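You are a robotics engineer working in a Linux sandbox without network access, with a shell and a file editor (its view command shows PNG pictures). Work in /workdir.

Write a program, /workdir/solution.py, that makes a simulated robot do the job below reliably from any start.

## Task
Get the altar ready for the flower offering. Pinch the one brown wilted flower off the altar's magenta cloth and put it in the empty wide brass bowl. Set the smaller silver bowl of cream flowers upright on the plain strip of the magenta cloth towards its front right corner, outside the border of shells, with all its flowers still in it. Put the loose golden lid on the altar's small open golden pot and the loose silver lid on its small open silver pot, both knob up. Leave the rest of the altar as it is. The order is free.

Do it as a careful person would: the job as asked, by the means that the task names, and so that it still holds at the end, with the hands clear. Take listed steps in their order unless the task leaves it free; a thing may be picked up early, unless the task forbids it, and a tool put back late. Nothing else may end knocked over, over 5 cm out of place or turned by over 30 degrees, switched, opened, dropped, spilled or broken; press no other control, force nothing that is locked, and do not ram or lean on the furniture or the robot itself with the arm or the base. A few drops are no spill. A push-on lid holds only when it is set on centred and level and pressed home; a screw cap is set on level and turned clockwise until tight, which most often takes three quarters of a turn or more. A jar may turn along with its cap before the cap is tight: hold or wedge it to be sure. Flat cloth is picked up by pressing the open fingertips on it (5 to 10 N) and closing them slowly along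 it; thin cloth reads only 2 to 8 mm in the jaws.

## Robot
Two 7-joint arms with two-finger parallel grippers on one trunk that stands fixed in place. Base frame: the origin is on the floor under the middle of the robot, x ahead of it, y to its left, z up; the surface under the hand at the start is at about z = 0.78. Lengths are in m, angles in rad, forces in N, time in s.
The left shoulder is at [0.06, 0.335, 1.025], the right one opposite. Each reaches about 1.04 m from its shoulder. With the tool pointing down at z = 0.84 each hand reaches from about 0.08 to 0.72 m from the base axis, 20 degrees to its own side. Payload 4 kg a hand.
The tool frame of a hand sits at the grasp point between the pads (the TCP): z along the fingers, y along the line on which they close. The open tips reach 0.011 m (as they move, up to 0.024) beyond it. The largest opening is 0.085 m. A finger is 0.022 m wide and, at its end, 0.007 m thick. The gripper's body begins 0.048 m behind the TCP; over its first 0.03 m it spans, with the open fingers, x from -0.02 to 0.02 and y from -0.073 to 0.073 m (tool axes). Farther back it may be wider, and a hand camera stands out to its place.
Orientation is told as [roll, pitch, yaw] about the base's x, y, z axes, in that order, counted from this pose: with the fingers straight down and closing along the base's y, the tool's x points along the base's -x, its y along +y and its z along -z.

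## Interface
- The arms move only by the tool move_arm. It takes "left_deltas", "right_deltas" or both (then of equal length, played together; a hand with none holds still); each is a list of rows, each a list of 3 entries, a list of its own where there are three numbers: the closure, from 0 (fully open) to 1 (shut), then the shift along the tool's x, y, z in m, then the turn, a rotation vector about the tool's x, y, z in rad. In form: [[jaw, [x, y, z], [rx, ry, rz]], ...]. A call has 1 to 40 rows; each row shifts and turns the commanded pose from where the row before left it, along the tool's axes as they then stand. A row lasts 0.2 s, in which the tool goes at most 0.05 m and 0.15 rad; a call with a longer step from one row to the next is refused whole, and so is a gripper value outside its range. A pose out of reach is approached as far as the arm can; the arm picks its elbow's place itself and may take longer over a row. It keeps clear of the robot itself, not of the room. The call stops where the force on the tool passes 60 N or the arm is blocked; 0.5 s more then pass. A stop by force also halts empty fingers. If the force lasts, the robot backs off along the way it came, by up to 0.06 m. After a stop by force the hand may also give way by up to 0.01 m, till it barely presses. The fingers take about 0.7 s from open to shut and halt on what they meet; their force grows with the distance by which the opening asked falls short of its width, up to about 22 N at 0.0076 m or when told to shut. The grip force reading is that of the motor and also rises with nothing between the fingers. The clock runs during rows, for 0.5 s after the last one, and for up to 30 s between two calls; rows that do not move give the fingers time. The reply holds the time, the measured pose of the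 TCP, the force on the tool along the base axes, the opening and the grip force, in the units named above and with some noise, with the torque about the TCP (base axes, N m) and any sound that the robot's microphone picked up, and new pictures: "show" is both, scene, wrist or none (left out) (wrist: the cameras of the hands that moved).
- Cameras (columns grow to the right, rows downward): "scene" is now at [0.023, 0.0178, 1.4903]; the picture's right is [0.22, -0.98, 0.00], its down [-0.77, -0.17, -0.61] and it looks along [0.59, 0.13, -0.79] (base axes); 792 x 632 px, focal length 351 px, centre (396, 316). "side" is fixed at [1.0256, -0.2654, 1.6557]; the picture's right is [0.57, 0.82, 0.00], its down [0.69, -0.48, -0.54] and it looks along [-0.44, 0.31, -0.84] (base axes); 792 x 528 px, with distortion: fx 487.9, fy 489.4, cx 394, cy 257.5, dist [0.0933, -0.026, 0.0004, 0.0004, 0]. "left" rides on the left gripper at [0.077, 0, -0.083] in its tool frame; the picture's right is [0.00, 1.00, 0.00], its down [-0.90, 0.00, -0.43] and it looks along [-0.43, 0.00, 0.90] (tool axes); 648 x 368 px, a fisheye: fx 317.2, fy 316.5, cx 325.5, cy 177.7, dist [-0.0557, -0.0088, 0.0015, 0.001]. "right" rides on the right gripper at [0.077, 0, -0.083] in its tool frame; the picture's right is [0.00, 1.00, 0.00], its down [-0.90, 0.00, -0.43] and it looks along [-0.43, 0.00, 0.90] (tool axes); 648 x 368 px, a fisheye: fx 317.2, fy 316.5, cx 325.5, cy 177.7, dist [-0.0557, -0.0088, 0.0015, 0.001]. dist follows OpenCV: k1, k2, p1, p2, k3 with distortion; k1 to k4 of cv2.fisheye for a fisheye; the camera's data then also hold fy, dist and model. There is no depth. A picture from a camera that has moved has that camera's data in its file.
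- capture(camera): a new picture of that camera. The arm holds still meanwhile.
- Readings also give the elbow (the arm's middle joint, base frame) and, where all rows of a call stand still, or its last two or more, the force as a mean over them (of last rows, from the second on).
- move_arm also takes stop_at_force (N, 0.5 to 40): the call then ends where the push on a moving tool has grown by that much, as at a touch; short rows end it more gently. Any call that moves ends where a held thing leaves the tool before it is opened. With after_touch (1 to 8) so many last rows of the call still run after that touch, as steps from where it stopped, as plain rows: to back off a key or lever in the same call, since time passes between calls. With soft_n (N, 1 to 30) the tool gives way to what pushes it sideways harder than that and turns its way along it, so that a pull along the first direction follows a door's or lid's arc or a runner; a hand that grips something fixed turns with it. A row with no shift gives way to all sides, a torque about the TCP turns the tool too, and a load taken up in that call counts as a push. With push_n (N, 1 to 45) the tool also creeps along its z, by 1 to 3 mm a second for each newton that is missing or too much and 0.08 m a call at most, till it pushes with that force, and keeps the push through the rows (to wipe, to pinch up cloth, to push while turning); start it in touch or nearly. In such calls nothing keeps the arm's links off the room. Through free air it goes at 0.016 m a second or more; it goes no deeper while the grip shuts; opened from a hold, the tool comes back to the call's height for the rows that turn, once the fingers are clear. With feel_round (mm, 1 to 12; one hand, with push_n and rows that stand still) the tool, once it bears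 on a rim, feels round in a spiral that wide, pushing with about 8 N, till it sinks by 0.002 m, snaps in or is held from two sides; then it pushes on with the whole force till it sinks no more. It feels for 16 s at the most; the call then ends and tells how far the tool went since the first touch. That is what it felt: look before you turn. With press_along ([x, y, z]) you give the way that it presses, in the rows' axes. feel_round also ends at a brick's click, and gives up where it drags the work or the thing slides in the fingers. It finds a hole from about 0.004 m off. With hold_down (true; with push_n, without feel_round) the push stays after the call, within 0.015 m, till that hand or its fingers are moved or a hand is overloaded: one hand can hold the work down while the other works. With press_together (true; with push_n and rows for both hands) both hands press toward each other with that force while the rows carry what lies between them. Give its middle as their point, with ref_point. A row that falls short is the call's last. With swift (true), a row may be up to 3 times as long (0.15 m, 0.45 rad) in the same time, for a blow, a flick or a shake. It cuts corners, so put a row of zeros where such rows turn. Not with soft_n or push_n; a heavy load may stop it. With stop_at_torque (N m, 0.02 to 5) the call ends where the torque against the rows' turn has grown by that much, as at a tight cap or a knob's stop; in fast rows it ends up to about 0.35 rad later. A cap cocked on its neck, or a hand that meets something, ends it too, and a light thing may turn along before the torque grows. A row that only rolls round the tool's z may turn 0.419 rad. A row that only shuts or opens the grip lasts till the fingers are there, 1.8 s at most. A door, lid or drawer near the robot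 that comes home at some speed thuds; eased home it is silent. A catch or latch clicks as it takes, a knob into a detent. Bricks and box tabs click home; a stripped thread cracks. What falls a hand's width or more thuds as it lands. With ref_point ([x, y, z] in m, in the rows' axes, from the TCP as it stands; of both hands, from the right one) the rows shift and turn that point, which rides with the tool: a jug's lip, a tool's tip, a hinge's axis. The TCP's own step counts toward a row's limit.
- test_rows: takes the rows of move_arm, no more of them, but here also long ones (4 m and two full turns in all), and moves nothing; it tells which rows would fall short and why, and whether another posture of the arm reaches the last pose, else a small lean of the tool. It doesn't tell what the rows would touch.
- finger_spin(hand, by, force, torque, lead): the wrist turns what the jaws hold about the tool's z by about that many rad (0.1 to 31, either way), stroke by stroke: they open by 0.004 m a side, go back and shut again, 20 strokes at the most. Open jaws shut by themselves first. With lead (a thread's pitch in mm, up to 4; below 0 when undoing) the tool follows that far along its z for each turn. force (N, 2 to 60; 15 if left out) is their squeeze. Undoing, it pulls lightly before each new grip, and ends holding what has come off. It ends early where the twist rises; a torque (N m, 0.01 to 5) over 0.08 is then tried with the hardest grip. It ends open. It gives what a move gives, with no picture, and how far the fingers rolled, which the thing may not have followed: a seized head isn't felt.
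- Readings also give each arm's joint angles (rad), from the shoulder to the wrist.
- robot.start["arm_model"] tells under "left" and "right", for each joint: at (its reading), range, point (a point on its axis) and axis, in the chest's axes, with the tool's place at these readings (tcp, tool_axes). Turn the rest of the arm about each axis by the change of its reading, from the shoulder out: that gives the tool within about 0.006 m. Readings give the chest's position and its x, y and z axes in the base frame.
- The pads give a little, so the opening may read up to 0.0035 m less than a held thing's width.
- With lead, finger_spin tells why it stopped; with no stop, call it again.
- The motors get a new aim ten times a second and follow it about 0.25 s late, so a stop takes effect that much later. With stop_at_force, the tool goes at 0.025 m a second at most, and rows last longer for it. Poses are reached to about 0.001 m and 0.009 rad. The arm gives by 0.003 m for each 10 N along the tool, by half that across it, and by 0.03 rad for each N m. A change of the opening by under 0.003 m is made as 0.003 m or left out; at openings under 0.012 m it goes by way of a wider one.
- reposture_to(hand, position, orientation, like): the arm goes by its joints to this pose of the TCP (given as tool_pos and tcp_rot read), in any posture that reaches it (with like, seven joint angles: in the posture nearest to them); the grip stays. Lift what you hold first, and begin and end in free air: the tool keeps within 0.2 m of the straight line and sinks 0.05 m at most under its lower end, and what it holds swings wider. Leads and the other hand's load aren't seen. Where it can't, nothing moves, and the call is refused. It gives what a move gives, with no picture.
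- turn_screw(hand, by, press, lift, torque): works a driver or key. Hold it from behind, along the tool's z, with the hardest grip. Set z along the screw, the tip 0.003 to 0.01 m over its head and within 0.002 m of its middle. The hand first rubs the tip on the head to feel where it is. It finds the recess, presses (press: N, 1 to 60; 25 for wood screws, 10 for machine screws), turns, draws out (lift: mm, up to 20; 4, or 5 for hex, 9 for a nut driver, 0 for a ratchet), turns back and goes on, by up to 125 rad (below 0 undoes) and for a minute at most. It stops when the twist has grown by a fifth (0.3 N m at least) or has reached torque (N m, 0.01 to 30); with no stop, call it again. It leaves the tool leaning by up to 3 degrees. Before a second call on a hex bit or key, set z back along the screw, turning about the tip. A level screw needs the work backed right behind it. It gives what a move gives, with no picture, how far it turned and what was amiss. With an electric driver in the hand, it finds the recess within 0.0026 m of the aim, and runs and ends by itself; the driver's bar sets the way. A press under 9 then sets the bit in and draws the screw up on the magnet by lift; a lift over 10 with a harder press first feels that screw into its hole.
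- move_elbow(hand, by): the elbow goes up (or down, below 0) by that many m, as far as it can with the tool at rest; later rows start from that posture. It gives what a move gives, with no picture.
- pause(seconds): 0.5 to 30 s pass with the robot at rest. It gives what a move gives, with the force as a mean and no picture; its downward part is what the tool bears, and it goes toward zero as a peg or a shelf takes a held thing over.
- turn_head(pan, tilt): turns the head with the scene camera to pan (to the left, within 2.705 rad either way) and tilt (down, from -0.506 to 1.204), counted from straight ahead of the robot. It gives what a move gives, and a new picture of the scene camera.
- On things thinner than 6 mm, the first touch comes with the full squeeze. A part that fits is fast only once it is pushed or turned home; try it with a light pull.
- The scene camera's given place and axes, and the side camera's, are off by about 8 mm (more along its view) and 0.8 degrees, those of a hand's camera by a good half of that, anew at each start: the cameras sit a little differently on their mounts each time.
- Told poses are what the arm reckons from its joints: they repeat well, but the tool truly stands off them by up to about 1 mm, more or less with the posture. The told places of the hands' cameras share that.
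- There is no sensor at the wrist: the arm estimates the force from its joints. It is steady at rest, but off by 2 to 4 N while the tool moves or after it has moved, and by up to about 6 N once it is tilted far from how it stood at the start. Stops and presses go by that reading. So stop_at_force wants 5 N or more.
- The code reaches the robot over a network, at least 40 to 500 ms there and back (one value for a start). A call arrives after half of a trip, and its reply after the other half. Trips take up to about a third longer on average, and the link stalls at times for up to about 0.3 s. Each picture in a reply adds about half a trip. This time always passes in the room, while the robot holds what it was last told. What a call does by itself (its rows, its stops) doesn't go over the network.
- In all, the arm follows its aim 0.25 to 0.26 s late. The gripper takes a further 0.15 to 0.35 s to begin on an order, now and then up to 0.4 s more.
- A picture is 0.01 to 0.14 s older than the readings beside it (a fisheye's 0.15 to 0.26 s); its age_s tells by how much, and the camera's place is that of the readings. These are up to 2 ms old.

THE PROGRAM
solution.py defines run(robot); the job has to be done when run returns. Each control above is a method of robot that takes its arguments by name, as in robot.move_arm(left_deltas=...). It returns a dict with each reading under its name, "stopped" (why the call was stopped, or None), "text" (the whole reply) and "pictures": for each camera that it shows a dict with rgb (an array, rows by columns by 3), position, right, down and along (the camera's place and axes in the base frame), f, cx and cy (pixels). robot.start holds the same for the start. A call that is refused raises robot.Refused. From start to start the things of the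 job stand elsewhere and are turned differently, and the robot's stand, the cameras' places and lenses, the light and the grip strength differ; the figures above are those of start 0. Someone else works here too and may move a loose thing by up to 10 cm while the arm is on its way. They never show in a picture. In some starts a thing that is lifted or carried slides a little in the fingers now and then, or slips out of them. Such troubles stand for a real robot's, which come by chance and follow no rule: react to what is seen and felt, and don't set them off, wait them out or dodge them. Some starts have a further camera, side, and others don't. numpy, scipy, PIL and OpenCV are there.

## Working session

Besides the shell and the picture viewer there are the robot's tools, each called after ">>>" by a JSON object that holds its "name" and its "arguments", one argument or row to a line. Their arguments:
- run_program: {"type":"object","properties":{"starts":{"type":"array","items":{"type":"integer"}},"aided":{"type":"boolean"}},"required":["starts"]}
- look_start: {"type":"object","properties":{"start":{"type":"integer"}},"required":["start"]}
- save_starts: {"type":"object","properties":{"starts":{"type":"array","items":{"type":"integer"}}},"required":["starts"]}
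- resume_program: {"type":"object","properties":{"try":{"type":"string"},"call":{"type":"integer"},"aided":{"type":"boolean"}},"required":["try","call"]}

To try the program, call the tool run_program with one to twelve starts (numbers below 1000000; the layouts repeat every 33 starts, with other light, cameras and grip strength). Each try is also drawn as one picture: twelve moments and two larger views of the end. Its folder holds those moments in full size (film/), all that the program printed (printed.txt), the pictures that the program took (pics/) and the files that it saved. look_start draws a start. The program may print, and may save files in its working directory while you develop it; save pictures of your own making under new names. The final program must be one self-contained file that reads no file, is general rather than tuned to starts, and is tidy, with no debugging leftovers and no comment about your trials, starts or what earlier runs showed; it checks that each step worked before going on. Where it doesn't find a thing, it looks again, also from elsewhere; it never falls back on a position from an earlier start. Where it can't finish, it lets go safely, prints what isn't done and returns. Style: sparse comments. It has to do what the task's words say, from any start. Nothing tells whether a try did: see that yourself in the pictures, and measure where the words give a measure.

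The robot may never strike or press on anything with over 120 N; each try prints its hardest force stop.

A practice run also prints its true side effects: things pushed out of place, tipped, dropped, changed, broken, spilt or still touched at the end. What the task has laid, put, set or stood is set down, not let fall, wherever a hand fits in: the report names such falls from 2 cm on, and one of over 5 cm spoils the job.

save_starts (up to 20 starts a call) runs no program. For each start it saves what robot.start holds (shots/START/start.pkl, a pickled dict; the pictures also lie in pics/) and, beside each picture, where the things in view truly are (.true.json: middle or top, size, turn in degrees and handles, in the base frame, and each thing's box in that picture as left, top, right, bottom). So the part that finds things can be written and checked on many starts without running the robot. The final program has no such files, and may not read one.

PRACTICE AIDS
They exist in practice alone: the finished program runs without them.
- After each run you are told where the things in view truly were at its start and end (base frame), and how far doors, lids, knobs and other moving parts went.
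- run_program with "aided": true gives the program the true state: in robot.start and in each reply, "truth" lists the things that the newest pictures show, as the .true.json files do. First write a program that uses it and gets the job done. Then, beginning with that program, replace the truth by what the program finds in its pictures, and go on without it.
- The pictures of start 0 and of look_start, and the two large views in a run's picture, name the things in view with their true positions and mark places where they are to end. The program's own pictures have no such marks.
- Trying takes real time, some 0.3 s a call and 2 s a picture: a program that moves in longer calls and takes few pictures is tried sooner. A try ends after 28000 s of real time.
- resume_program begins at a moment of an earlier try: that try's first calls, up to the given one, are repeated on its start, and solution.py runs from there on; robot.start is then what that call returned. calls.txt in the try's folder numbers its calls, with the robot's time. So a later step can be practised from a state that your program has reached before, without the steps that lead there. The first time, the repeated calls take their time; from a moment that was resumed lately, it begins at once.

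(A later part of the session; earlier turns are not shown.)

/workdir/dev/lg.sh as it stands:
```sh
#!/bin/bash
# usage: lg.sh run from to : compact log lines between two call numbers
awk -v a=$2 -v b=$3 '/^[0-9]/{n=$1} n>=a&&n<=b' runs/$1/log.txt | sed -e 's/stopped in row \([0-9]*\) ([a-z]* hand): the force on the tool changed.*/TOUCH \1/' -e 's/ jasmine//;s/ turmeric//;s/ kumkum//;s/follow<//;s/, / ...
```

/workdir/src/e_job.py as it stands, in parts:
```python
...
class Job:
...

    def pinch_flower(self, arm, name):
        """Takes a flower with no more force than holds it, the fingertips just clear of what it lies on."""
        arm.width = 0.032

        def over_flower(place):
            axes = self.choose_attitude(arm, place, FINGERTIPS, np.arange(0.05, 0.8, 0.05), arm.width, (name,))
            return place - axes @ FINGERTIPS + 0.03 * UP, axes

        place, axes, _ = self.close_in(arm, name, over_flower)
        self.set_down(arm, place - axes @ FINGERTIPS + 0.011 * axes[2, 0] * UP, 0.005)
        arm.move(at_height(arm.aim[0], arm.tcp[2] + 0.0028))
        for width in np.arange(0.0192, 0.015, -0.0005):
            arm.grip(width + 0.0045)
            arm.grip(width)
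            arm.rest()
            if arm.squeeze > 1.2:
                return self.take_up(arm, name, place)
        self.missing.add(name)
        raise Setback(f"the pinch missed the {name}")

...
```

>>> {"name": "run_program", "arguments": {
  "starts": [3,7,11,15,16,25],
  "aided": true
}}

```text
start 3: the program ran to its end; ended at 462 s after 249 calls; force stops 0; side effects: wilted flower broken; picture: runs/013_start3/film.png
truly, at the start (base frame, m): wilted jasmine flower middle [0.704, -0.302, 0.857], turned 154.0 degrees; brass offering bowl middle [0.496, -0.191, 0.802], turned -31.0 degrees; small flower bowl middle [0.62, -0.101, 0.797], turned -90.0 degrees; magenta cloth top [0.765, -0.313, 0.855], turned -92.0 degrees; golden turmeric pot lid middle [0.511, 0.111, 0.792], turned 107.0 degrees; golden turmeric pot middle [0.76, 0.116, 0.868], turned -47.0 degrees; silver kumkum pot lid middle [0.37, 0.162, 0.799], turned 82.0 degrees; silver kumkum pot middle [0.859, 0.117, 0.867], turned 55.0 degrees; white tube rack middle [0.517, -0.475, 0.9], turned -88.0 degrees; shallow white basket middle [0.517, -0.475, 0.953], turned -88.0 degrees; cream jasmine flower middle [0.602, -0.101, 0.808], turned -24.0 degrees; teaspoon middle [0.495, -0.015, 0.787], turned -82.0 degrees; cream jasmine flower middle [0.614, -0.119, 0.808], turned 13.0 degrees; cream jasmine flower middle [0.604, -0.109, 0.802], turned -178.0 degrees; cowrie shell middle [0.708, 0.04, 0.86], turned 92.0 degrees; cowrie shell middle [0.696, -0.223, 0.86], turned 92.0 degrees
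truly, at the end (base frame, m): wilted jasmine flower middle [0.496, -0.191, 0.787], turned 169.0 degrees; brass offering bowl middle [0.496, -0.191, 0.802], turned -31.0 degrees; small flower bowl middle [0.759, -0.316, 0.872], turned -73.0 degrees; magenta cloth top [0.765, -0.313, 0.855], turned -92.0 degrees; golden turmeric pot lid middle [0.759, 0.117, 0.89], turned 117.0 degrees; golden turmeric pot middle [0.76, 0.116, 0.868], turned -46.0 degrees; silver kumkum pot lid middle [0.86, 0.118, 0.896], turned 144.0 degrees; silver kumkum pot middle [0.86, 0.117, 0.867], turned 57.0 degrees; white tube rack middle [0.517, -0.475, 0.9], turned -88.0 degrees; shallow white basket middle [0.517, -0.475, 0.953], turned -88.0 degrees; long cotton wick middle [0.537, 0.512, 0.84], turned -150.0 degrees; tamarind paste dish middle [0.51, 0.39, 0.787], turned -90.0 degrees; brass oil lamp middle [0.55, 0.52, 0.815], turned -150.0 degrees
the golden lid is not on its pot
the golden lid is nowhere to be seen
the golden lid is nowhere to be seen
the golden lid is nowhere to be seen
the golden lid is nowhere to be seen
END golden off 1 z 0.89 tilt 0; silver off 1 z 0.896 tilt 0; flower off 0; bowl off 7 tilt 0

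start 7: the program ran to its end; ended at 700 s after 424 calls; force stops 0; side effects: none; picture: runs/013_start7/film.png
truly, at the start (base frame, m): wilted jasmine flower middle [0.702, -0.205, 0.858], turned -58.0 degrees; brass offering bowl middle [0.515, -0.085, 0.802], turned -90.0 degrees; small flower bowl middle [0.62, -0.001, 0.797], turned -90.0 degrees; magenta cloth top [0.765, -0.213, 0.855], turned -92.0 degrees; golden turmeric pot lid middle [0.377, 0.132, 0.792], turned 69.0 degrees; golden turmeric pot middle [0.711, 0.196, 0.868], turned 5.0 degrees; silver kumkum pot lid middle [0.332, 0.334, 0.799], turned 115.0 degrees; silver kumkum pot middle [0.803, 0.211, 0.867], turned -105.0 degrees; white tube rack middle [0.517, -0.375, 0.9], turned -88.0 degrees; shallow white basket middle [0.517, -0.375, 0.953], turned -88.0 degrees; soap paste dish middle [0.51, -0.578, 0.787], turned -90.0 degrees; steel water jug middle [0.55, -0.68, 0.843], turned -90.0 degrees; teaspoon middle [0.495, 0.085, 0.787], turned -82.0 degrees; cowrie shell middle [0.708, 0.14, 0.86], turned 92.0 degrees; cowrie shell middle [0.706, 0.118, 0.859], turned 93.0 degrees; cowrie shell middle [0.707, 0.088, 0.86], turned -97.0 degrees
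truly, at the end (base frame, m): wilted jasmine flower middle [0.699, -0.202, 0.864], turned -15.0 degrees; brass offering bowl middle [0.515, -0.085, 0.802], turned -90.0 degrees; small flower bowl middle [0.761, -0.214, 0.872], turned -74.0 degrees; magenta cloth top [0.765, -0.213, 0.855], turned -92.0 degrees; golden turmeric pot lid middle [0.711, 0.196, 0.89], turned 100.0 degrees; golden turmeric pot middle [0.712, 0.196, 0.868], turned 5.0 degrees; silver kumkum pot lid middle [0.803, 0.211, 0.896], turned -170.0 degrees; silver kumkum pot middle [0.803, 0.211, 0.867], turned -105.0 degrees; white tube rack middle [0.517, -0.375, 0.9], turned -88.0 degrees; shallow white basket middle [0.517, -0.375, 0.953], turned -88.0 degrees; tamarind paste dish middle [0.51, 0.49, 0.787], turned -90.0 degrees; long cotton wick middle [0.537, 0.612, 0.84], turned -150.0 degrees; soap paste dish middle [0.51, -0.578, 0.787], turned -90.0 degrees; brass oil lamp middle [0.55, 0.62, 0.815], turned -150.0 degrees; steel water jug middle [0.55, -0.68, 0.843], turned -90.0 degrees; steel water pot middle [0.635, -0.432, 0.813], turned -90.0 degrees
the pinch missed the wilted flower
the pinch missed the wilted flower
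the pinch missed the wilted flower
the pinch missed the wilted flower
the pinch missed the wilted flower
the golden lid is not on its pot
the golden lid is nowhere to be seen
the golden lid is nowhere to be seen
the golden lid is nowhere to be seen
the golden lid is nowhere to be seen
END golden off 1 z 0.89 tilt 0; silver off 0 z 0.896 tilt 0; flower off 218; bowl off 4 tilt 0

start 11: the program ran to its end; ended at 372 s after 226 calls; force stops 0; side effects: none; picture: runs/013_start11/film.png
truly, at the start (base frame, m): wilted jasmine flower middle [0.72, -0.191, 0.857], turned -90.0 degrees; brass offering bowl middle [0.515, -0.085, 0.802], turned -90.0 degrees; small flower bowl middle [0.62, -0.001, 0.797], turned -90.0 degrees; magenta cloth top [0.765, -0.213, 0.855], turned -92.0 degrees; golden turmeric pot lid middle [0.481, 0.287, 0.792], turned 93.0 degrees; golden turmeric pot middle [0.744, 0.205, 0.868], turned 141.0 degrees; silver kumkum pot lid middle [0.359, 0.357, 0.799], turned -164.0 degrees; silver kumkum pot middle [0.828, 0.223, 0.867], turned -15.0 degrees; white tube rack middle [0.517, -0.375, 0.9], turned -88.0 degrees; shallow white basket middle [0.517, -0.375, 0.953], turned -88.0 degrees; cowrie shell middle [0.708, 0.14, 0.86], turned 92.0 degrees; oiled cotton wick middle [0.713, 0.307, 0.824], turned -54.0 degrees; cowrie shell middle [0.706, 0.118, 0.859], turned 93.0 degrees; camphor lump middle [0.692, 0.354, 0.816], turned -48.0 degrees; cowrie shell middle [0.728, 0.146, 0.859], turned 1.0 degrees; five-wick brass lamp middle [0.65, 0.346, 0.802], turned -90.0 degrees
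truly, at the end (base frame, m): wilted jasmine flower middle [0.516, -0.087, 0.787], turned -134.0 degrees; brass offering bowl middle [0.515, -0.085, 0.802], turned -90.0 degrees; small flower bowl middle [0.757, -0.216, 0.872], turned -74.0 degrees; magenta cloth top [0.765, -0.213, 0.855], turned -92.0 degrees; golden turmeric pot lid middle [0.742, 0.205, 0.89], turned 98.0 degrees; golden turmeric pot middle [0.743, 0.205, 0.868], turned 141.0 degrees; silver kumkum pot lid middle [0.827, 0.223, 0.896], turned -122.0 degrees; silver kumkum pot middle [0.827, 0.222, 0.867], turned -16.0 degrees; white tube rack middle [0.517, -0.375, 0.9], turned -88.0 degrees; shallow white basket middle [0.517, -0.375, 0.953], turned -88.0 degrees; tamarind paste dish middle [0.51, 0.49, 0.787], turned -90.0 degrees; long cotton wick middle [0.537, 0.612, 0.84], turned -150.0 degrees; soap paste dish middle [0.51, -0.578, 0.787], turned -90.0 degrees; brass oil lamp middle [0.55, 0.62, 0.815], turned -150.0 degrees; steel water pot middle [0.635, -0.432, 0.813], turned -90.0 degrees; steel water jug middle [0.55, -0.68, 0.843], turned -90.0 degrees
the grip missed the golden lid's knob
the golden lid is not on its pot
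the golden lid is nowhere to be seen
the golden lid is nowhere to be seen
the golden lid is nowhere to be seen
END golden off 1 z 0.89 tilt 0; silver off 1 z 0.896 tilt 0; flower off 2; bowl off 9 tilt 0

start 15: the program crashed; ended at 419 s after 228 calls; force stops 0; side effects: none; picture: runs/013_start15/film.png
truly, at the start (base frame, m): wilted jasmine flower middle [0.731, -0.254, 0.857], turned 85.0 degrees; brass offering bowl middle [0.515, -0.135, 0.802], turned -90.0 degrees; small flower bowl middle [0.62, -0.051, 0.797], turned -90.0 degrees; magenta cloth top [0.765, -0.263, 0.855], turned -92.0 degrees; golden turmeric pot lid middle [0.398, -0.054, 0.792], turned 64.0 degrees; golden turmeric pot middle [0.73, 0.166, 0.868], turned -123.0 degrees; silver kumkum pot lid middle [0.423, 0.349, 0.799], turned -73.0 degrees; silver kumkum pot middle [1.003, 0.142, 0.867], turned 79.0 degrees; white tube rack middle [0.517, -0.425, 0.9], turned -88.0 degrees; shallow white basket middle [0.517, -0.425, 0.953], turned -88.0 degrees; teaspoon middle [0.495, 0.035, 0.787], turned -82.0 degrees; cowrie shell middle [0.708, 0.09, 0.86], turned 92.0 degrees; cowrie shell middle [0.706, 0.068, 0.859], turned 93.0 degrees; cowrie shell middle [0.707, 0.038, 0.86], turned -97.0 degrees; cream jasmine flower middle [0.615, -0.034, 0.808], turned 176.0 degrees; cowrie shell middle [0.728, 0.096, 0.859], turned 1.0 degrees
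truly, at the end (base frame, m): wilted jasmine flower middle [0.514, -0.135, 0.787], turned 103.0 degrees; brass offering bowl middle [0.515, -0.135, 0.802], turned -90.0 degrees; small flower bowl middle [0.762, -0.266, 0.872], turned -69.0 degrees; magenta cloth top [0.765, -0.263, 0.855], turned -92.0 degrees; golden turmeric pot lid middle [0.731, 0.166, 0.89], turned 98.0 degrees; golden turmeric pot middle [0.73, 0.165, 0.868], turned -124.0 degrees; silver kumkum pot lid middle [1.003, 0.142, 0.896], turned -35.0 degrees; silver kumkum pot middle [1.004, 0.141, 0.867], turned 80.0 degrees; white tube rack middle [0.517, -0.425, 0.9], turned -88.0 degrees; shallow white basket middle [0.517, -0.425, 0.953], turned -88.0 degrees; cowrie shell middle [0.707, 0.038, 0.86], turned -97.0 degrees; cowrie shell middle [0.705, 0.009, 0.86], turned 101.0 degrees; cowrie shell middle [0.706, 0.068, 0.859], turned 93.0 degrees; cowrie shell middle [0.705, -0.017, 0.86], turned 80.0 degrees; cowrie shell middle [0.708, 0.09, 0.86], turned 92.0 degrees; cowrie shell middle [0.702, -0.044, 0.859], turned -85.0 degrees
truly, parts that move: top left drawer unit drawer slides from 0 (shut) to 470 (open) mm: 0 at the start, 0 to 0 on the way, 0 at the end
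the golden lid is not on its pot
the left hand did not get where it should
the golden lid is nowhere to be seen
the golden lid is nowhere to be seen
the left hand did not get where it should
Traceback (most recent call last):
  File "solution.py", line 1030, in run
    _run(_Spy(robot))
    ~~~~^^^^^^^^^^^^^
  File "solution.py", line 963, in run
    job.view_from(job.left, -0.03, 0.1, 0.47, 0.6)
    ~~~~~~~~~~~~~^^^^^^^^^^^^^^^^^^^^^^^^^^^^^^^^^
  File "solution.py", line 667, in view_from
    self.travel(arm, self.altar.place(x - self.altar.half[0], y, COUNTER + height) - axes @ CAMERA_IN_TOOL, axes)
    ~~~~~~~~~~~^^^^^^^^^^^^^^^^^^^^^^^^^^^^^^^^^^^^^^^^^^^^^^^^^^^^^^^^^^^^^^^^^^^^^^^^^^^^^^^^^^^^^^^^^^^^^^^^^^
  File "solution.py", line 602, in travel
    raise Setback(f"the {arm.hand} hand did not get where it should")
<run_path>.Setback: the left hand did not get where it should

start 16: the program ran to its end; ended at 400 s after 244 calls; force stops 0; side effects: none; picture: runs/013_start16/film.png
truly, at the start (base frame, m): wilted jasmine flower middle [0.77, -0.241, 0.857], turned -90.0 degrees; brass offering bowl middle [0.565, -0.135, 0.802], turned -90.0 degrees; small flower bowl middle [0.67, -0.051, 0.797], turned -90.0 degrees; magenta cloth top [0.815, -0.263, 0.855], turned -92.0 degrees; golden turmeric pot lid middle [0.637, 0.027, 0.792], turned -115.0 degrees; golden turmeric pot middle [0.783, 0.167, 0.868], turned -36.0 degrees; silver kumkum pot lid middle [0.511, 0.244, 0.799], turned 92.0 degrees; silver kumkum pot middle [1.046, 0.16, 0.867], turned -96.0 degrees; teaspoon middle [0.545, 0.035, 0.787], turned -82.0 degrees; white tube rack middle [0.567, -0.425, 0.9], turned -88.0 degrees; shallow white basket middle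 [0.567, -0.425, 0.953], turned -88.0 degrees; cream jasmine flower middle [0.665, -0.034, 0.808], turned 176.0 degrees; cream jasmine flower middle [0.652, -0.051, 0.808], turned -24.0 degrees; cowrie shell middle [0.758, 0.09, 0.86], turned 92.0 degrees; cowrie shell middle [0.756, 0.068, 0.859], turned 93.0 degrees; cream jasmine flower middle [0.654, -0.059, 0.802], turned -178.0 degrees
truly, at the end (base frame, m): wilted jasmine flower middle [0.565, -0.137, 0.787], turned -136.0 degrees; brass offering bowl middle [0.565, -0.135, 0.802], turned -90.0 degrees; small flower bowl middle [0.807, -0.266, 0.872], turned -69.0 degrees; magenta cloth top [0.815, -0.263, 0.855], turned -92.0 degrees; golden turmeric pot lid middle [0.782, 0.166, 0.89], turned -94.0 degrees; golden turmeric pot middle [0.783, 0.167, 0.868], turned -37.0 degrees; silver kumkum pot lid middle [1.044, 0.16, 0.896], turned 146.0 degrees; silver kumkum pot middle [1.043, 0.16, 0.867], turned -96.0 degrees; white tube rack middle [0.567, -0.425, 0.9], turned -88.0 degrees; shallow white basket middle [0.567, -0.425, 0.953], turned -88.0 degrees; tamarind paste dish middle [0.56, 0.44, 0.787], turned -90.0 degrees; long cotton wick middle [0.587, 0.562, 0.84], turned -150.0 degrees; brass oil lamp middle [0.6, 0.57, 0.815], turned -150.0 degrees
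the golden lid is not on its pot
the golden lid is nowhere to be seen
the golden lid is nowhere to be seen
the golden lid is nowhere to be seen
the golden lid is nowhere to be seen
END golden off 1 z 0.89 tilt 0; silver off 1 z 0.896 tilt 0; flower off 2; bowl off 9 tilt 0

start 25: the program ran to its end; ended at 487 s after 243 calls; force stops 0; side effects: none; picture: runs/013_start25/film.png
truly, at the start (base frame, m): wilted jasmine flower middle [0.72, -0.191, 0.857], turned -90.0 degrees; brass offering bowl middle [0.515, -0.085, 0.802], turned -90.0 degrees; small flower bowl middle [0.62, -0.001, 0.797], turned -90.0 degrees; magenta cloth top [0.765, -0.213, 0.855], turned -92.0 degrees; golden turmeric pot lid middle [0.426, 0.055, 0.792], turned -54.0 degrees; golden turmeric pot middle [0.729, 0.202, 0.868], turned -51.0 degrees; silver kumkum pot lid middle [0.318, 0.197, 0.799], turned -15.0 degrees; silver kumkum pot middle [0.805, 0.213, 0.867], turned -51.0 degrees; white tube rack middle [0.517, -0.375, 0.9], turned -88.0 degrees; shallow white basket middle [0.517, -0.375, 0.953], turned -88.0 degrees; teaspoon middle [0.495, 0.085, 0.787], turned -82.0 degrees; cowrie shell middle [0.696, -0.123, 0.86], turned 92.0 degrees; cowrie shell middle [0.698, -0.098, 0.859], turned 87.0 degrees; cowrie shell middle [0.706, -0.143, 0.86], turned -1.0 degrees; cowrie shell middle [0.699, -0.072, 0.86], turned -93.0 degrees; cream jasmine flower middle [0.614, -0.019, 0.808], turned 13.0 degrees
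truly, at the end (base frame, m): wilted jasmine flower middle [0.514, -0.087, 0.787], turned -134.0 degrees; brass offering bowl middle [0.515, -0.085, 0.802], turned -90.0 degrees; small flower bowl middle [0.759, -0.215, 0.872], turned -72.0 degrees; magenta cloth top [0.765, -0.213, 0.855], turned -92.0 degrees; golden turmeric pot lid middle [0.728, 0.201, 0.89], turned -34.0 degrees; golden turmeric pot middle [0.729, 0.201, 0.868], turned -54.0 degrees; silver kumkum pot lid middle [0.804, 0.215, 0.896], turned 71.0 degrees; silver kumkum pot middle [0.805, 0.214, 0.867], turned -51.0 degrees; white tube rack middle [0.517, -0.375, 0.9], turned -88.0 degrees; shallow white basket middle [0.517, -0.375, 0.953], turned -88.0 degrees; tamarind paste dish middle [0.51, 0.49, 0.787], turned -90.0 degrees; long cotton wick middle [0.537, 0.612, 0.84], turned -150.0 degrees; soap paste dish middle [0.51, -0.578, 0.787], turned -90.0 degrees; brass oil lamp middle [0.55, 0.62, 0.815], turned -150.0 degrees; steel water jug middle [0.55, -0.68, 0.843], turned -90.0 degrees; steel water pot middle [0.635, -0.432, 0.813], turned -90.0 degrees
the golden lid is not on its pot
the golden lid is not where it was
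the golden lid is nowhere to be seen
the golden lid is nowhere to be seen
the golden lid is nowhere to be seen
END golden off 1 z 0.89 tilt 0; silver off 1 z 0.896 tilt 0; flower off 2; bowl off 6 tilt 0
```

```bash
cd /workdir; for s in 3 7; do echo "== $s"; dev/lg.sh 013_start$s 27 62 | grep -v "VIEW\|T [sg]\|T brass" | sed 's/<clear_flower//;s/<attempt//;s/pinch_flower/pf/' | cut -c1-150 | head -26; done
```

```text
== 3
27 62.1 travel<close_in r 10 [0.7024 -0.3008 0.9087] w 0.0316 g 0.0 F [-0.7 0.3 -0.2] 
     S wilted flower 0.5 [ 0.7042 -0.302   0.855 ] err [ 0.2 -0. ]
30 65.2 move<set_down r 3 [0.7033 -0.3019 0.9089] w 0.0316 g 0.0 F [-1.0 0.8 -0.7] 
31 67.1 feel<set_down<pf r 6 [0.7031 -0.3022 0.8867] w 0.0316 g 0.0 F [-0.2 0.0 -0.2] 
32 70.8 feel<set_down<pf r 14 [0.7026 -0.3018 0.8792] w 0.0316 g 0.2 F [-1.6 0.2 0.3] TOUCH 14
33 72.2 move<pf r 3 [0.7025 -0.3019 0.8813] w 0.0316 g 0.1 F [-0.8 0.3 -1.2] 
34 74.0 grip<pf r 3 [0.7025 -0.3019 0.8813] w 0.0235 g 0.1 F [-0.9 0.5 -1.4] 
35 75.6 grip<pf r 3 [0.7025 -0.3019 0.8813] w 0.02 g 1.1 F [-0.9 0.2 -1.4] 
37 78.2 grip<pf r 3 [0.7025 -0.3019 0.8813] w 0.0229 g 0.0 F [-1.0 0.3 -1.3] 
38 80.4 grip<pf r 3 [0.7025 -0.3019 0.8813] w 0.0183 g 0.1 F [-0.9 0.3 -1.4] stopped in row 3 (right hand): the held thing left the tool; the commande
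      T wilted flower [0.703 -0.302 0.857] 0 [0.855 0.86]
40 83.2 grip<pf r 3 [0.7025 -0.3019 0.8813] w 0.0223 g 0.0 F [-0.9 0.3 -1.3] 
41 84.8 grip<pf r 3 [0.7025 -0.3019 0.8813] w 0.0183 g 0.0 F [-0.9 0.4 -1.4] 
43 87.4 grip<pf r 3 [0.7025 -0.3019 0.8813] w 0.0223 g 0.1 F [-0.9 0.5 -1.3] 
44 89.2 grip<pf r 3 [0.7025 -0.3019 0.8813] w 0.0177 g 0.3 F [-0.9 0.4 -1.2] 
46 92.0 grip<pf r 3 [0.7025 -0.3019 0.8813] w 0.0215 g 0.1 F [-0.8 0.2 -1.4] 
47 93.8 grip<pf r 3 [0.7025 -0.3019 0.8813] w 0.0177 g 0.0 F [-0.8 0.3 -1.2] 
49 96.4 grip<pf r 3 [0.7025 -0.3019 0.8813] w 0.0215 g 0.1 F [-0.8 0.3 -1.4] 
50 98.0 grip<pf r 3 [0.7025 -0.3019 0.8813] w 0.0171 g 1.8 F [-0.8 0.3 -1.4] 
52 106.3 travel<close_in r 30 [0.474 -0.1979 0.866] w 0.0171 g 1.4 F [-1.2 -1.1 -1.2] 
      T wilted flower [0.477 -0.197 0.842] 5 [0.838 0.846]
      T wilted flower [0.477 -0.196 0.842] 5 [0.838 0.846]
     S brass bowl 1.0 [ 0.496  -0.1908  0.78  ] err [0.  0.2]
55 109.8 lay_flower r 5 [0.4924 -0.1917 0.8332] w 0.0171 g 1.7 F [-1.3 -1.4 0.3] 
      T wilted flower [0.495 -0.191 0.81] 5 [0.806 0.813]
56 111.8 feel<lay_flower r 6 [0.4927 -0.1921 0.8132] w 0.0171 g 2.0 F [-0.4 -1.4 0.6] 
== 7
27 57.9 travel<close_in r 10 [0.7025 -0.2028 0.9081] w 0.0324 g 0.0 F [-0.7 1.7 2.2] 
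     S wilted flower 0.59 [ 0.7033 -0.2044  0.855 ] err [1.3 0.6]
30 60.6 move<set_down r 3 [0.7023 -0.2051 0.9086] w 0.0324 g 0.1 F [0.1 0.5 1.5] 
31 62.5 feel<set_down<pf r 6 [0.7017 -0.2053 0.8882] w 0.0324 g 0.0 F [0.8 -0.4 1.8] 
32 66.0 feel<set_down<pf r 14 [0.7024 -0.2046 0.8787] w 0.0324 g 0.2 F [-0.6 0.2 5.9] 
33 67.3 move<pf r 3 [0.7026 -0.2047 0.8825] w 0.0324 g 0.0 F [0.7 0.7 0.3] 
      T wilted flower [0.702 -0.205 0.858] 1 [0.855 0.86]
34 69.0 grip<pf r 3 [0.7027 -0.2047 0.8826] w 0.0235 g 0.1 F [0.5 0.7 0.3] 
35 70.7 grip<pf r 3 [0.7027 -0.2046 0.8828] w 0.0197 g 0.5 F [0.7 0.7 0.7] 
      T wilted flower [0.702 -0.205 0.859] 11 [0.854 0.864]
37 73.3 grip<pf r 3 [0.7026 -0.2047 0.8827] w 0.0235 g 0.1 F [0.6 0.7 0.5] 
      T wilted flower [0.703 -0.206 0.857] 1 [0.855 0.86]
38 74.8 grip<pf r 3 [0.7028 -0.2047 0.883] w 0.0187 g 0.3 F [0.0 1.4 1.2] 
      T wilted flower [0.702 -0.205 0.859] 11 [0.853 0.864]
40 77.5 grip<pf r 3 [0.7027 -0.2047 0.8821] w 0.0228 g 0.1 F [0.6 0.9 0.8] 
      T wilted flower [0.702 -0.206 0.858] 1 [0.855 0.86]
41 79.2 grip<pf r 3 [0.7027 -0.2045 0.883] w 0.0187 g 0.2 F [1.0 0.8 2.1] 
      T wilted flower [0.702 -0.205 0.859] 14 [0.853 0.865]
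43 81.6 grip<pf r 3 [0.7025 -0.2047 0.8818] w 0.0228 g 0.1 F [0.6 1.3 0.6] 
      T wilted flower [0.7 -0.201 0.865] 91 [0.854 0.875]
44 83.1 grip<pf r 3 [0.7026 -0.2047 0.882] w 0.0175 g 0.0 F [0.8 1.4 0.8] 
46 85.8 grip<pf r 3 [0.7026 -0.2047 0.882] w 0.0216 g 0.1 F [0.7 1.4 0.9] 
47 87.4 grip<pf r 3 [0.7026 -0.2047 0.882] w 0.0168 g 0.1 F [0.9 1.4 0.9] 
49 90.1 grip<pf r 3 [0.7026 -0.2047 0.882] w 0.0209 g 0.0 F [0.7 1.4 0.7] 
50 91.8 grip<pf r 3 [0.7026 -0.2047 0.882] w 0.0168 g 0.0 F [0.6 1.4 0.7] 
52 94.4 grip<pf r 3 [0.7026 -0.2047 0.882] w 0.0209 g 0.1 F [0.4 1.3 0.6] 
```

```bash
cd /workdir && dev/lg.sh 013_start15 75 240 q | grep "^[0-9]\|PRINT" | grep "travel\|PRINT" | sed 's/ w .* q / q /' | cut -c1-210 | head -22; echo; for s in 3 7 11 15 16 25; do echo -n "$s settle grips: "; grep -c "grip<settle_lid" runs/013_start$s/log.txt; grep -h "leant" runs/013_start$s/log.txt | cut -c1-50; done; grep -h "     H " runs/013_*/log.txt | sed 's/  */ /g'
```

```text
77 154.3 travel<calibrate l 13 [0.4563 0.023 0.9497] q [0.9 0.6 -0.1 1.5 0.4 1.2 -2.0] 
80 160.8 travel<view_from l 11 [0.7155 0.1358 1.137] q [0.3 0.4 -0.2 1.2 0.5 0.8 -0.6] 
83 166.8 travel<view_from l 12 [0.3542 0.1791 1.0128] q [0.4 -0.1 -0.3 2.2 0.3 0.8 -0.9] 
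86 172.0 travel<view_from l 6 [0.4883 0.1372 1.0095] q [0.3 0.2 -0.3 1.9 0.5 0.7 -0.9] 
89 179.3 travel<close_in l 11 [0.3952 0.3793 0.8574] q [-1.7 1.1 -1.2 2.4 0.6 0.3 1.0] 
95 195.5 travel<close_in l 40 [0.7236 0.0924 0.9276] q [0.5 0.7 0.2 1.7 -0.7 -0.1 0.5] 
96 198.8 travel<close_in l 13 [0.9181 0.1553 0.9876] q [0.3 0.9 0.4 0.9 -0.6 0.5 0.4] 
99 203.1 travel<cover l 6 [0.993 0.145 0.9876] q [0.2 1.3 0.6 0.0 -0.6 0.9 0.0] 
109 224.2 travel<close_in l 18 [0.3872 -0.042 0.8639] q [1.3 0.5 0.7 2.0 -0.7 0.5 0.7] 
115 237.4 travel<close_in l 23 [0.6756 0.1787 0.9348] q [0.7 0.8 0.8 1.4 -0.7 1.0 0.5] 
118 241.2 travel<cover l 5 [0.7238 0.1686 0.9327] q [0.6 0.9 0.8 1.1 -0.7 1.1 0.4] 
PRINT the golden lid is not on its pot
137 269.8 travel<view_from l 6 [0.7152 0.1327 1.1367] q [1.0 0.6 1.1 1.3 -0.6 0.9 0.1] 
140 275.1 travel<view_from l 7 [0.6219 0.1753 1.0011] q [1.0 0.5 1.1 1.7 -0.6 0.7 0.2] 
143 280.4 travel<view_from l 9 [0.8753 0.1323 1.0372] q [0.7 1.0 1.0 0.9 -0.8 0.8 0.1] 
146 285.8 travel<view_from l 12 [0.488 0.1375 1.0106] q [1.6 0.4 1.4 1.9 -0.4 0.7 -0.0] 
149 290.5 travel<view_from l 8 [0.4958 -0.0633 1.0107] q [1.6 0.7 1.3 1.5 -0.5 1.0 -0.4] 
152 295.4 travel<view_from l 10 [0.3536 0.1785 1.0124] q [2.5 0.4 2.2 2.2 -0.3 0.8 -0.1] 
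155 299.7 travel<view_from l 7 [0.3336 0.3597 1.0142] q [2.5 0.3 3.0 2.3 -0.3 0.8 0.6] 
158 305.8 travel<view_from l 13 [0.33 -0.0297 1.0113] q [2.1 0.6 1.5 1.8 -0.4 1.0 -0.6] left hand out of reach approached as far as the arm can: row 13 (row 13: the arm would meet the robot's body; short by 0.0
PRINT the left hand did not get where it should
161 309.7 travel<view_from l 3 [0.3311 -0.0416 1.0133] q [2.1 0.6 1.4 1.8 -0.3 1.0 -0.6] 

3 settle grips: 0
7 settle grips: 0
11 settle grips: 0
15 settle grips: 2
16 settle grips: 2
25 settle grips: 0
 H flower bowl [-4.8 0.7 32.2] [-3.7 0.4 32.4]
 H silver lid [-13.4 -0. 49.5] [-12.8 0.7 49.8]
 H golden lid [-5.3 0. 39.5] [-4.9 0.7 39.6]
 H flower bowl [-4. -0. 31.4] [-4.1 -0.3 31.4]
 H silver lid [-30.6 -0. 39.9] [-30.6 -0. 39.9]
 H golden lid [-5.2 -0. 39.9] [-4.9 -1. 40. ]
 H flower bowl [-7.2 0.3 30.9] [-5.7 -0. 31.2]
 H silver lid [-34.2 -0. 34.4] [-34.2 -0. 34.4]
 H golden lid [-5.9 -0. 41.7] [-5.5 -0.1 41.8]
 H flower bowl [-6.5 -0.2 32.2] [-5.2 0.7 32.4]
 H silver lid [-14.3 0. 49.8] [-14.4 0.4 49.7]
 H golden lid [-5.7 0. 40.7] [-5.8 0.2 40.7]
 H flower bowl [-4.7 -0.8 31.5] [-5.5 -0.4 31.4]
 H silver lid [-14.4 -0. 48.7] [-12.9 0.7 49.4]
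 H golden lid [-5.3 -0. 40.8] [-5.2 0.8 40.9]
 H flower bowl [-5.3 0.5 32.5] [-4.7 0.3 32.6]
 H silver lid [-13.4 0. 49.8] [-13. 0.5 50. ]
 H golden lid [-6.1 -0. 41.2] [-6.1 0.1 41.2]
```

```bash
cd /workdir && ls && cat dev/build.sh && cat src/a_head.py src/b_view.py
```

```text
__pycache__
dev
log.txt
pics
runs
shots
solution.py
src
start0
#!/bin/bash
cd /workdir; cat src/a_head.py src/b_view.py src/c_find.py src/d_arm.py src/e_job.py "$@" > solution.py; python3 -c "import solution"
"""Gets the altar ready: wilted flower into the brass bowl, flower bowl onto the cloth, lids onto their pots."""
from collections import namedtuple

import cv2
import numpy as np
from scipy import ndimage
from scipy.optimize import least_squares
from scipy.signal import fftconvolve
from scipy.spatial.transform import Rotation

UP = np.array([0.0, 0.0, 1.0])
COUNTER = 0.78
CLOTH = COUNTER + 0.075
POT_RIM = CLOTH + 0.0255
ALTAR_DEPTH = 0.365
DRAPE = 0.06

FULL_OPENING = 0.085
WRIST_TO_TCP = 0.3095
WRIST_RANGE = (0.275, 0.727)
CAMERA_IN_TOOL = np.array([0.077, 0.0, -0.083])
FINGERTIPS = np.array([0.0, 0.0, 0.024])

# Places for a hand's camera, from the middle of the altar's front edge: x, y, height and the hand's tilt.
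VIEWPOINTS = {
    "right": [(-0.03, -0.1, 0.5, 0.62), (-0.25, 0.0, 0.34, 0.45), (-0.13, 0.0, 0.34, 0.5),
              (0.06, -0.17, 0.33, 0.5), (-0.1, -0.15, 0.42, 0.4), (-0.16, 0.16, 0.34, 0.45)],
    "left": [(0.05, 0.2, 0.47, 0.72), (-0.28, 0.24, 0.34, 0.42), (-0.15, 0.2, 0.34, 0.47),
             (-0.3, 0.42, 0.34, 0.4), (-0.3, 0.02, 0.34, 0.42), (-0.14, 0.0, 0.34, 0.47),
             (-0.02, 0.24, 0.33, 0.5), (0.2, 0.2, 0.37, 0.8)],
}

# Round things: the rim's radius and height, the whole height, the innermost clear circle, and the rise towards it.
Shape = namedtuple("Shape", "radius rim height inner slope")
SHAPES = {
    "wilted flower": Shape(0.010, 0.003, 0.006, 0.010, 0.0),
    "brass bowl": Shape(0.054, 0.043, 0.044, 0.054, 0.0),
    "flower bowl": Shape(0.0345, 0.034, 0.035, 0.0335, 0.0),
    "golden lid": Shape(0.022, 0.004, 0.0245, 0.022, 0.0),
    "silver lid": Shape(0.021, 0.004, 0.039, 0.012, 0.57),
    "golden pot": Shape(0.026, 0.025, 0.026, 0.019, 0.0),
    "silver pot": Shape(0.020, 0.025, 0.026, 0.0165, 0.0),
}
# The ranges of red and yellow tint inside a thing's rim.
TINTS = {
    "brass bowl": ((0.0, 0.55), (0.45, 1.4)),
    "flower bowl": ((-0.05, 0.3), (0.06, 0.42)),
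    "golden lid": ((0.0, 0.42), (0.3, 0.82)),
    "silver lid": ((-0.12, 0.24), (-0.1, 0.29)),
    "golden pot": ((0.05, 0.55), (0.78, 1.6)),
    "silver pot": ((0.55, 1.4), (-0.3, 0.3)),
}
LEVELS = {name: [CLOTH] if name.endswith("pot") else [COUNTER] if name == "brass bowl" else [COUNTER, CLOTH]
          for name in SHAPES}
KNOB_RADIUS = 0.004
PLUG_DEPTH = 0.0035


class Setback(Exception):
    """A step did not go as planned."""


def at_height(point, z):
    return np.array([point[0], point[1], z])


def apart(a, b):
    return float(np.hypot(a[0] - b[0], a[1] - b[1]))


def turn2d(angle):
    return np.array([[np.cos(angle), -np.sin(angle)], [np.sin(angle), np.cos(angle)]])


def attitude(heading, tilt):
    """Tool axes with the fingers leaning from straight down towards the heading, camera on top."""
    ch, sh, ct, st = np.cos(heading), np.sin(heading), np.cos(tilt), np.sin(tilt)
    return np.array([[ct * ch, sh, st * ch], [ct * sh, -ch, st * sh], [st, 0.0, -ct]])


def tip_length(opening):
    """How far the fingertips reach beyond the TCP."""
    return np.sqrt(0.057 ** 2 - (opening / 2 - 0.006) ** 2) - 0.0328


# ---------------------------------------------------------------- pictures

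class View:
    """A picture with its camera's geometry; a hand's picture also knows what the fingers hide."""

    def __init__(self, picture, mount=np.zeros(6), tool=None):
        axes = Rotation.from_matrix(np.column_stack([picture[k] for k in ("right", "down", "along")])).as_matrix()
        self.picture, self.tool = picture, tool
        self.rgb = picture["rgb"].astype(np.float32)
        self.position = picture["position"] + axes @ mount[:3]
        self.axes = axes @ Rotation.from_rotvec(mount[3:6]).as_matrix()
        self.focal = np.array([picture["f"], picture.get("fy", picture["f"])])
        self.centre = np.array([picture["cx"], picture["cy"]])

    def _radius(self, angle):
        if self.picture.get("model") == "fisheye":
            return angle * np.polyval([*self.picture["dist"][::-1], 1.0], angle ** 2)
        return np.tan(np.minimum(angle, 1.4))

    def project(self, points):
        local = (np.asarray(points) - self.position) @ self.axes
        off = np.hypot(local[..., 0], local[..., 1]) + 1e-12
        scale = self._radius(np.arctan2(off, local[..., 2])) / off
        return self.centre + self.focal * local[..., :2] * scale[..., None]

    def on_plane(self, pixels, z):
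        flat = (np.asarray(pixels) - self.centre) / self.focal
        off = np.linalg.norm(flat, axis=-1, keepdims=True) + 1e-12
        angles = np.linspace(0.0, 1.3, 1000)
        angle = np.interp(off, self._radius(angles), angles)
        rays = np.concatenate([flat / off * np.sin(angle), np.cos(angle)], axis=-1) @ self.axes.T
        return self.position + rays * (z - self.position[2]) / rays[..., 2:]

    def _behind_fingers(self, points):
        tcp, axes, opening = self.tool
        eye, local = (self.position - tcp) @ axes, (points - tcp) @ axes
        tip = tip_length(opening) + 0.001
        hidden = np.zeros(points.shape[:-1], bool)
        for x, front in ((0.021, -0.012), (0.012, tip), (0.0, tip), (-0.012, tip)):
            share = (eye[0] - x) / np.maximum(eye[0] - local[..., 0], 1e-6)
            y = np.abs(eye[1] + share * (local[..., 1] - eye[1]))
            z = eye[2] + share * (local[..., 2] - eye[2])
            inner = opening / 2 - 0.002 + np.minimum(z + 0.018, 0.0)
            outer = opening / 2 + 0.009 + 0.55 * (tip - z)
            hidden |= (share < 1) & (z < front) & (y > inner) & (y < outer)
        return hidden

    def sample(self, points):
        """The colours at a grid of points, and which of these are in sight."""
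        pixels = self.project(points).astype(np.float32)
        u, v = pixels[..., 0], pixels[..., 1]
        rows, columns = self.rgb.shape[:2]
        seen = (u > 1) & (u < columns - 2) & (v > 1) & (v < rows - 2)
        if self.tool is not None:
            seen &= np.linalg.norm((pixels - self.centre) / self.focal, axis=-1) < 0.97
            seen &= ~self._behind_fingers(points)
        return cv2.remap(self.rgb, u, v, cv2.INTER_CUBIC).clip(0), seen


class Plan:
    """A view redrawn to scale, as seen from above, on the level plane through a point."""

    def __init__(self, view, middle, reach, step):
        self.middle, self.step, self.half = np.asarray(middle, float), step, int(round(reach / step))
        self.points = self.place(*np.indices((2 * self.half + 1,) * 2))
        self.rgb, self.seen = view.sample(self.points)

    def place(self, row, column):
        row, column = np.asarray(row, float), np.asarray(column, float)
        return self.middle + self.step * np.stack([self.half - row, self.half - column, 0 * row], axis=-1)


def matching_spots(first, second):
    """Pairs of places in two plans that show the same patch of texture."""
    patch, play = 16, 24
    textures = []
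    for plan in (first, second):
        grey = plan.rgb.mean(axis=2)
        textures.append(cv2.GaussianBlur(grey, (0, 0), 1) - cv2.GaussianBlur(grey, (0, 0), 5))
    shared = ndimage.minimum_filter(first.seen & second.seen, 2 * patch + 5)
    span = patch + play
    pairs = []
    for i in range(span, len(shared) - span, patch):
        for j in range(span, len(shared) - span, patch):
            if not shared[i, j]:
                continue
            fit = cv2.matchTemplate(textures[1][i - span:i + span + 1, j - span:j + span + 1],
                                    textures[0][i - patch:i + patch + 1, j - patch:j + patch + 1],
                                    cv2.TM_CCOEFF_NORMED)
            _, best, _, (x, y) = cv2.minMaxLoc(fit)
            if best < 0.6 or not (0 < x < 2 * play and 0 < y < 2 * play):
                continue
            peak = fit[y - 1:y + 2, x - 1:x + 2]
            slope = np.array([peak[2, 1] - peak[0, 1], peak[1, 2] - peak[1, 0]]) / 2
            mixed = (peak[2, 0] + peak[0, 2] - peak[2, 2] - peak[0, 0]) / 4
            curve = np.array([[2 * best - peak[2, 1] - peak[0, 1], mixed], [mixed, 2 * best - peak[1, 2] - peak[1, 0]]])
            if np.linalg.eigvalsh(curve)[0] > 0.03:
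                di, dj = np.array([y, x]) - play + np.linalg.solve(curve, slope)
                pairs.append((first.place(i, j), second.place(i + di, j + dj)))
    return np.array(pairs).reshape(-1, 2, 3)


def fit_mount(views, spot):
    """The shift and turn of a hand's camera that make its views of the counter agree, or None."""
    plans = [Plan(view, spot, 0.24, 0.001) for view in views]
    links = []
    for a in range(len(views)):
        for b in range(a):
            pairs = matching_spots(plans[a], plans[b])
            links.append((a, b, views[a].project(pairs[:, 0]), views[b].project(pairs[:, 1])))

    def misfit(mount):
        moved = [View(view.picture, mount) for view in views]
        gaps = [moved[a].on_plane(pa, COUNTER) - moved[b].on_plane(pb, COUNTER) for a, b, pa, pb in links]
        return np.concatenate([np.concatenate(gaps)[:, :2].ravel() / 0.0005, mount / 0.008])

    fit = least_squares(misfit, np.zeros(6), loss="soft_l1", x_scale=0.001)
    fit = least_squares(misfit, fit.x, loss="cauchy", x_scale=0.001)
    return fit.x if np.sum(np.abs(fit.fun) < 2) > 100 else None
```

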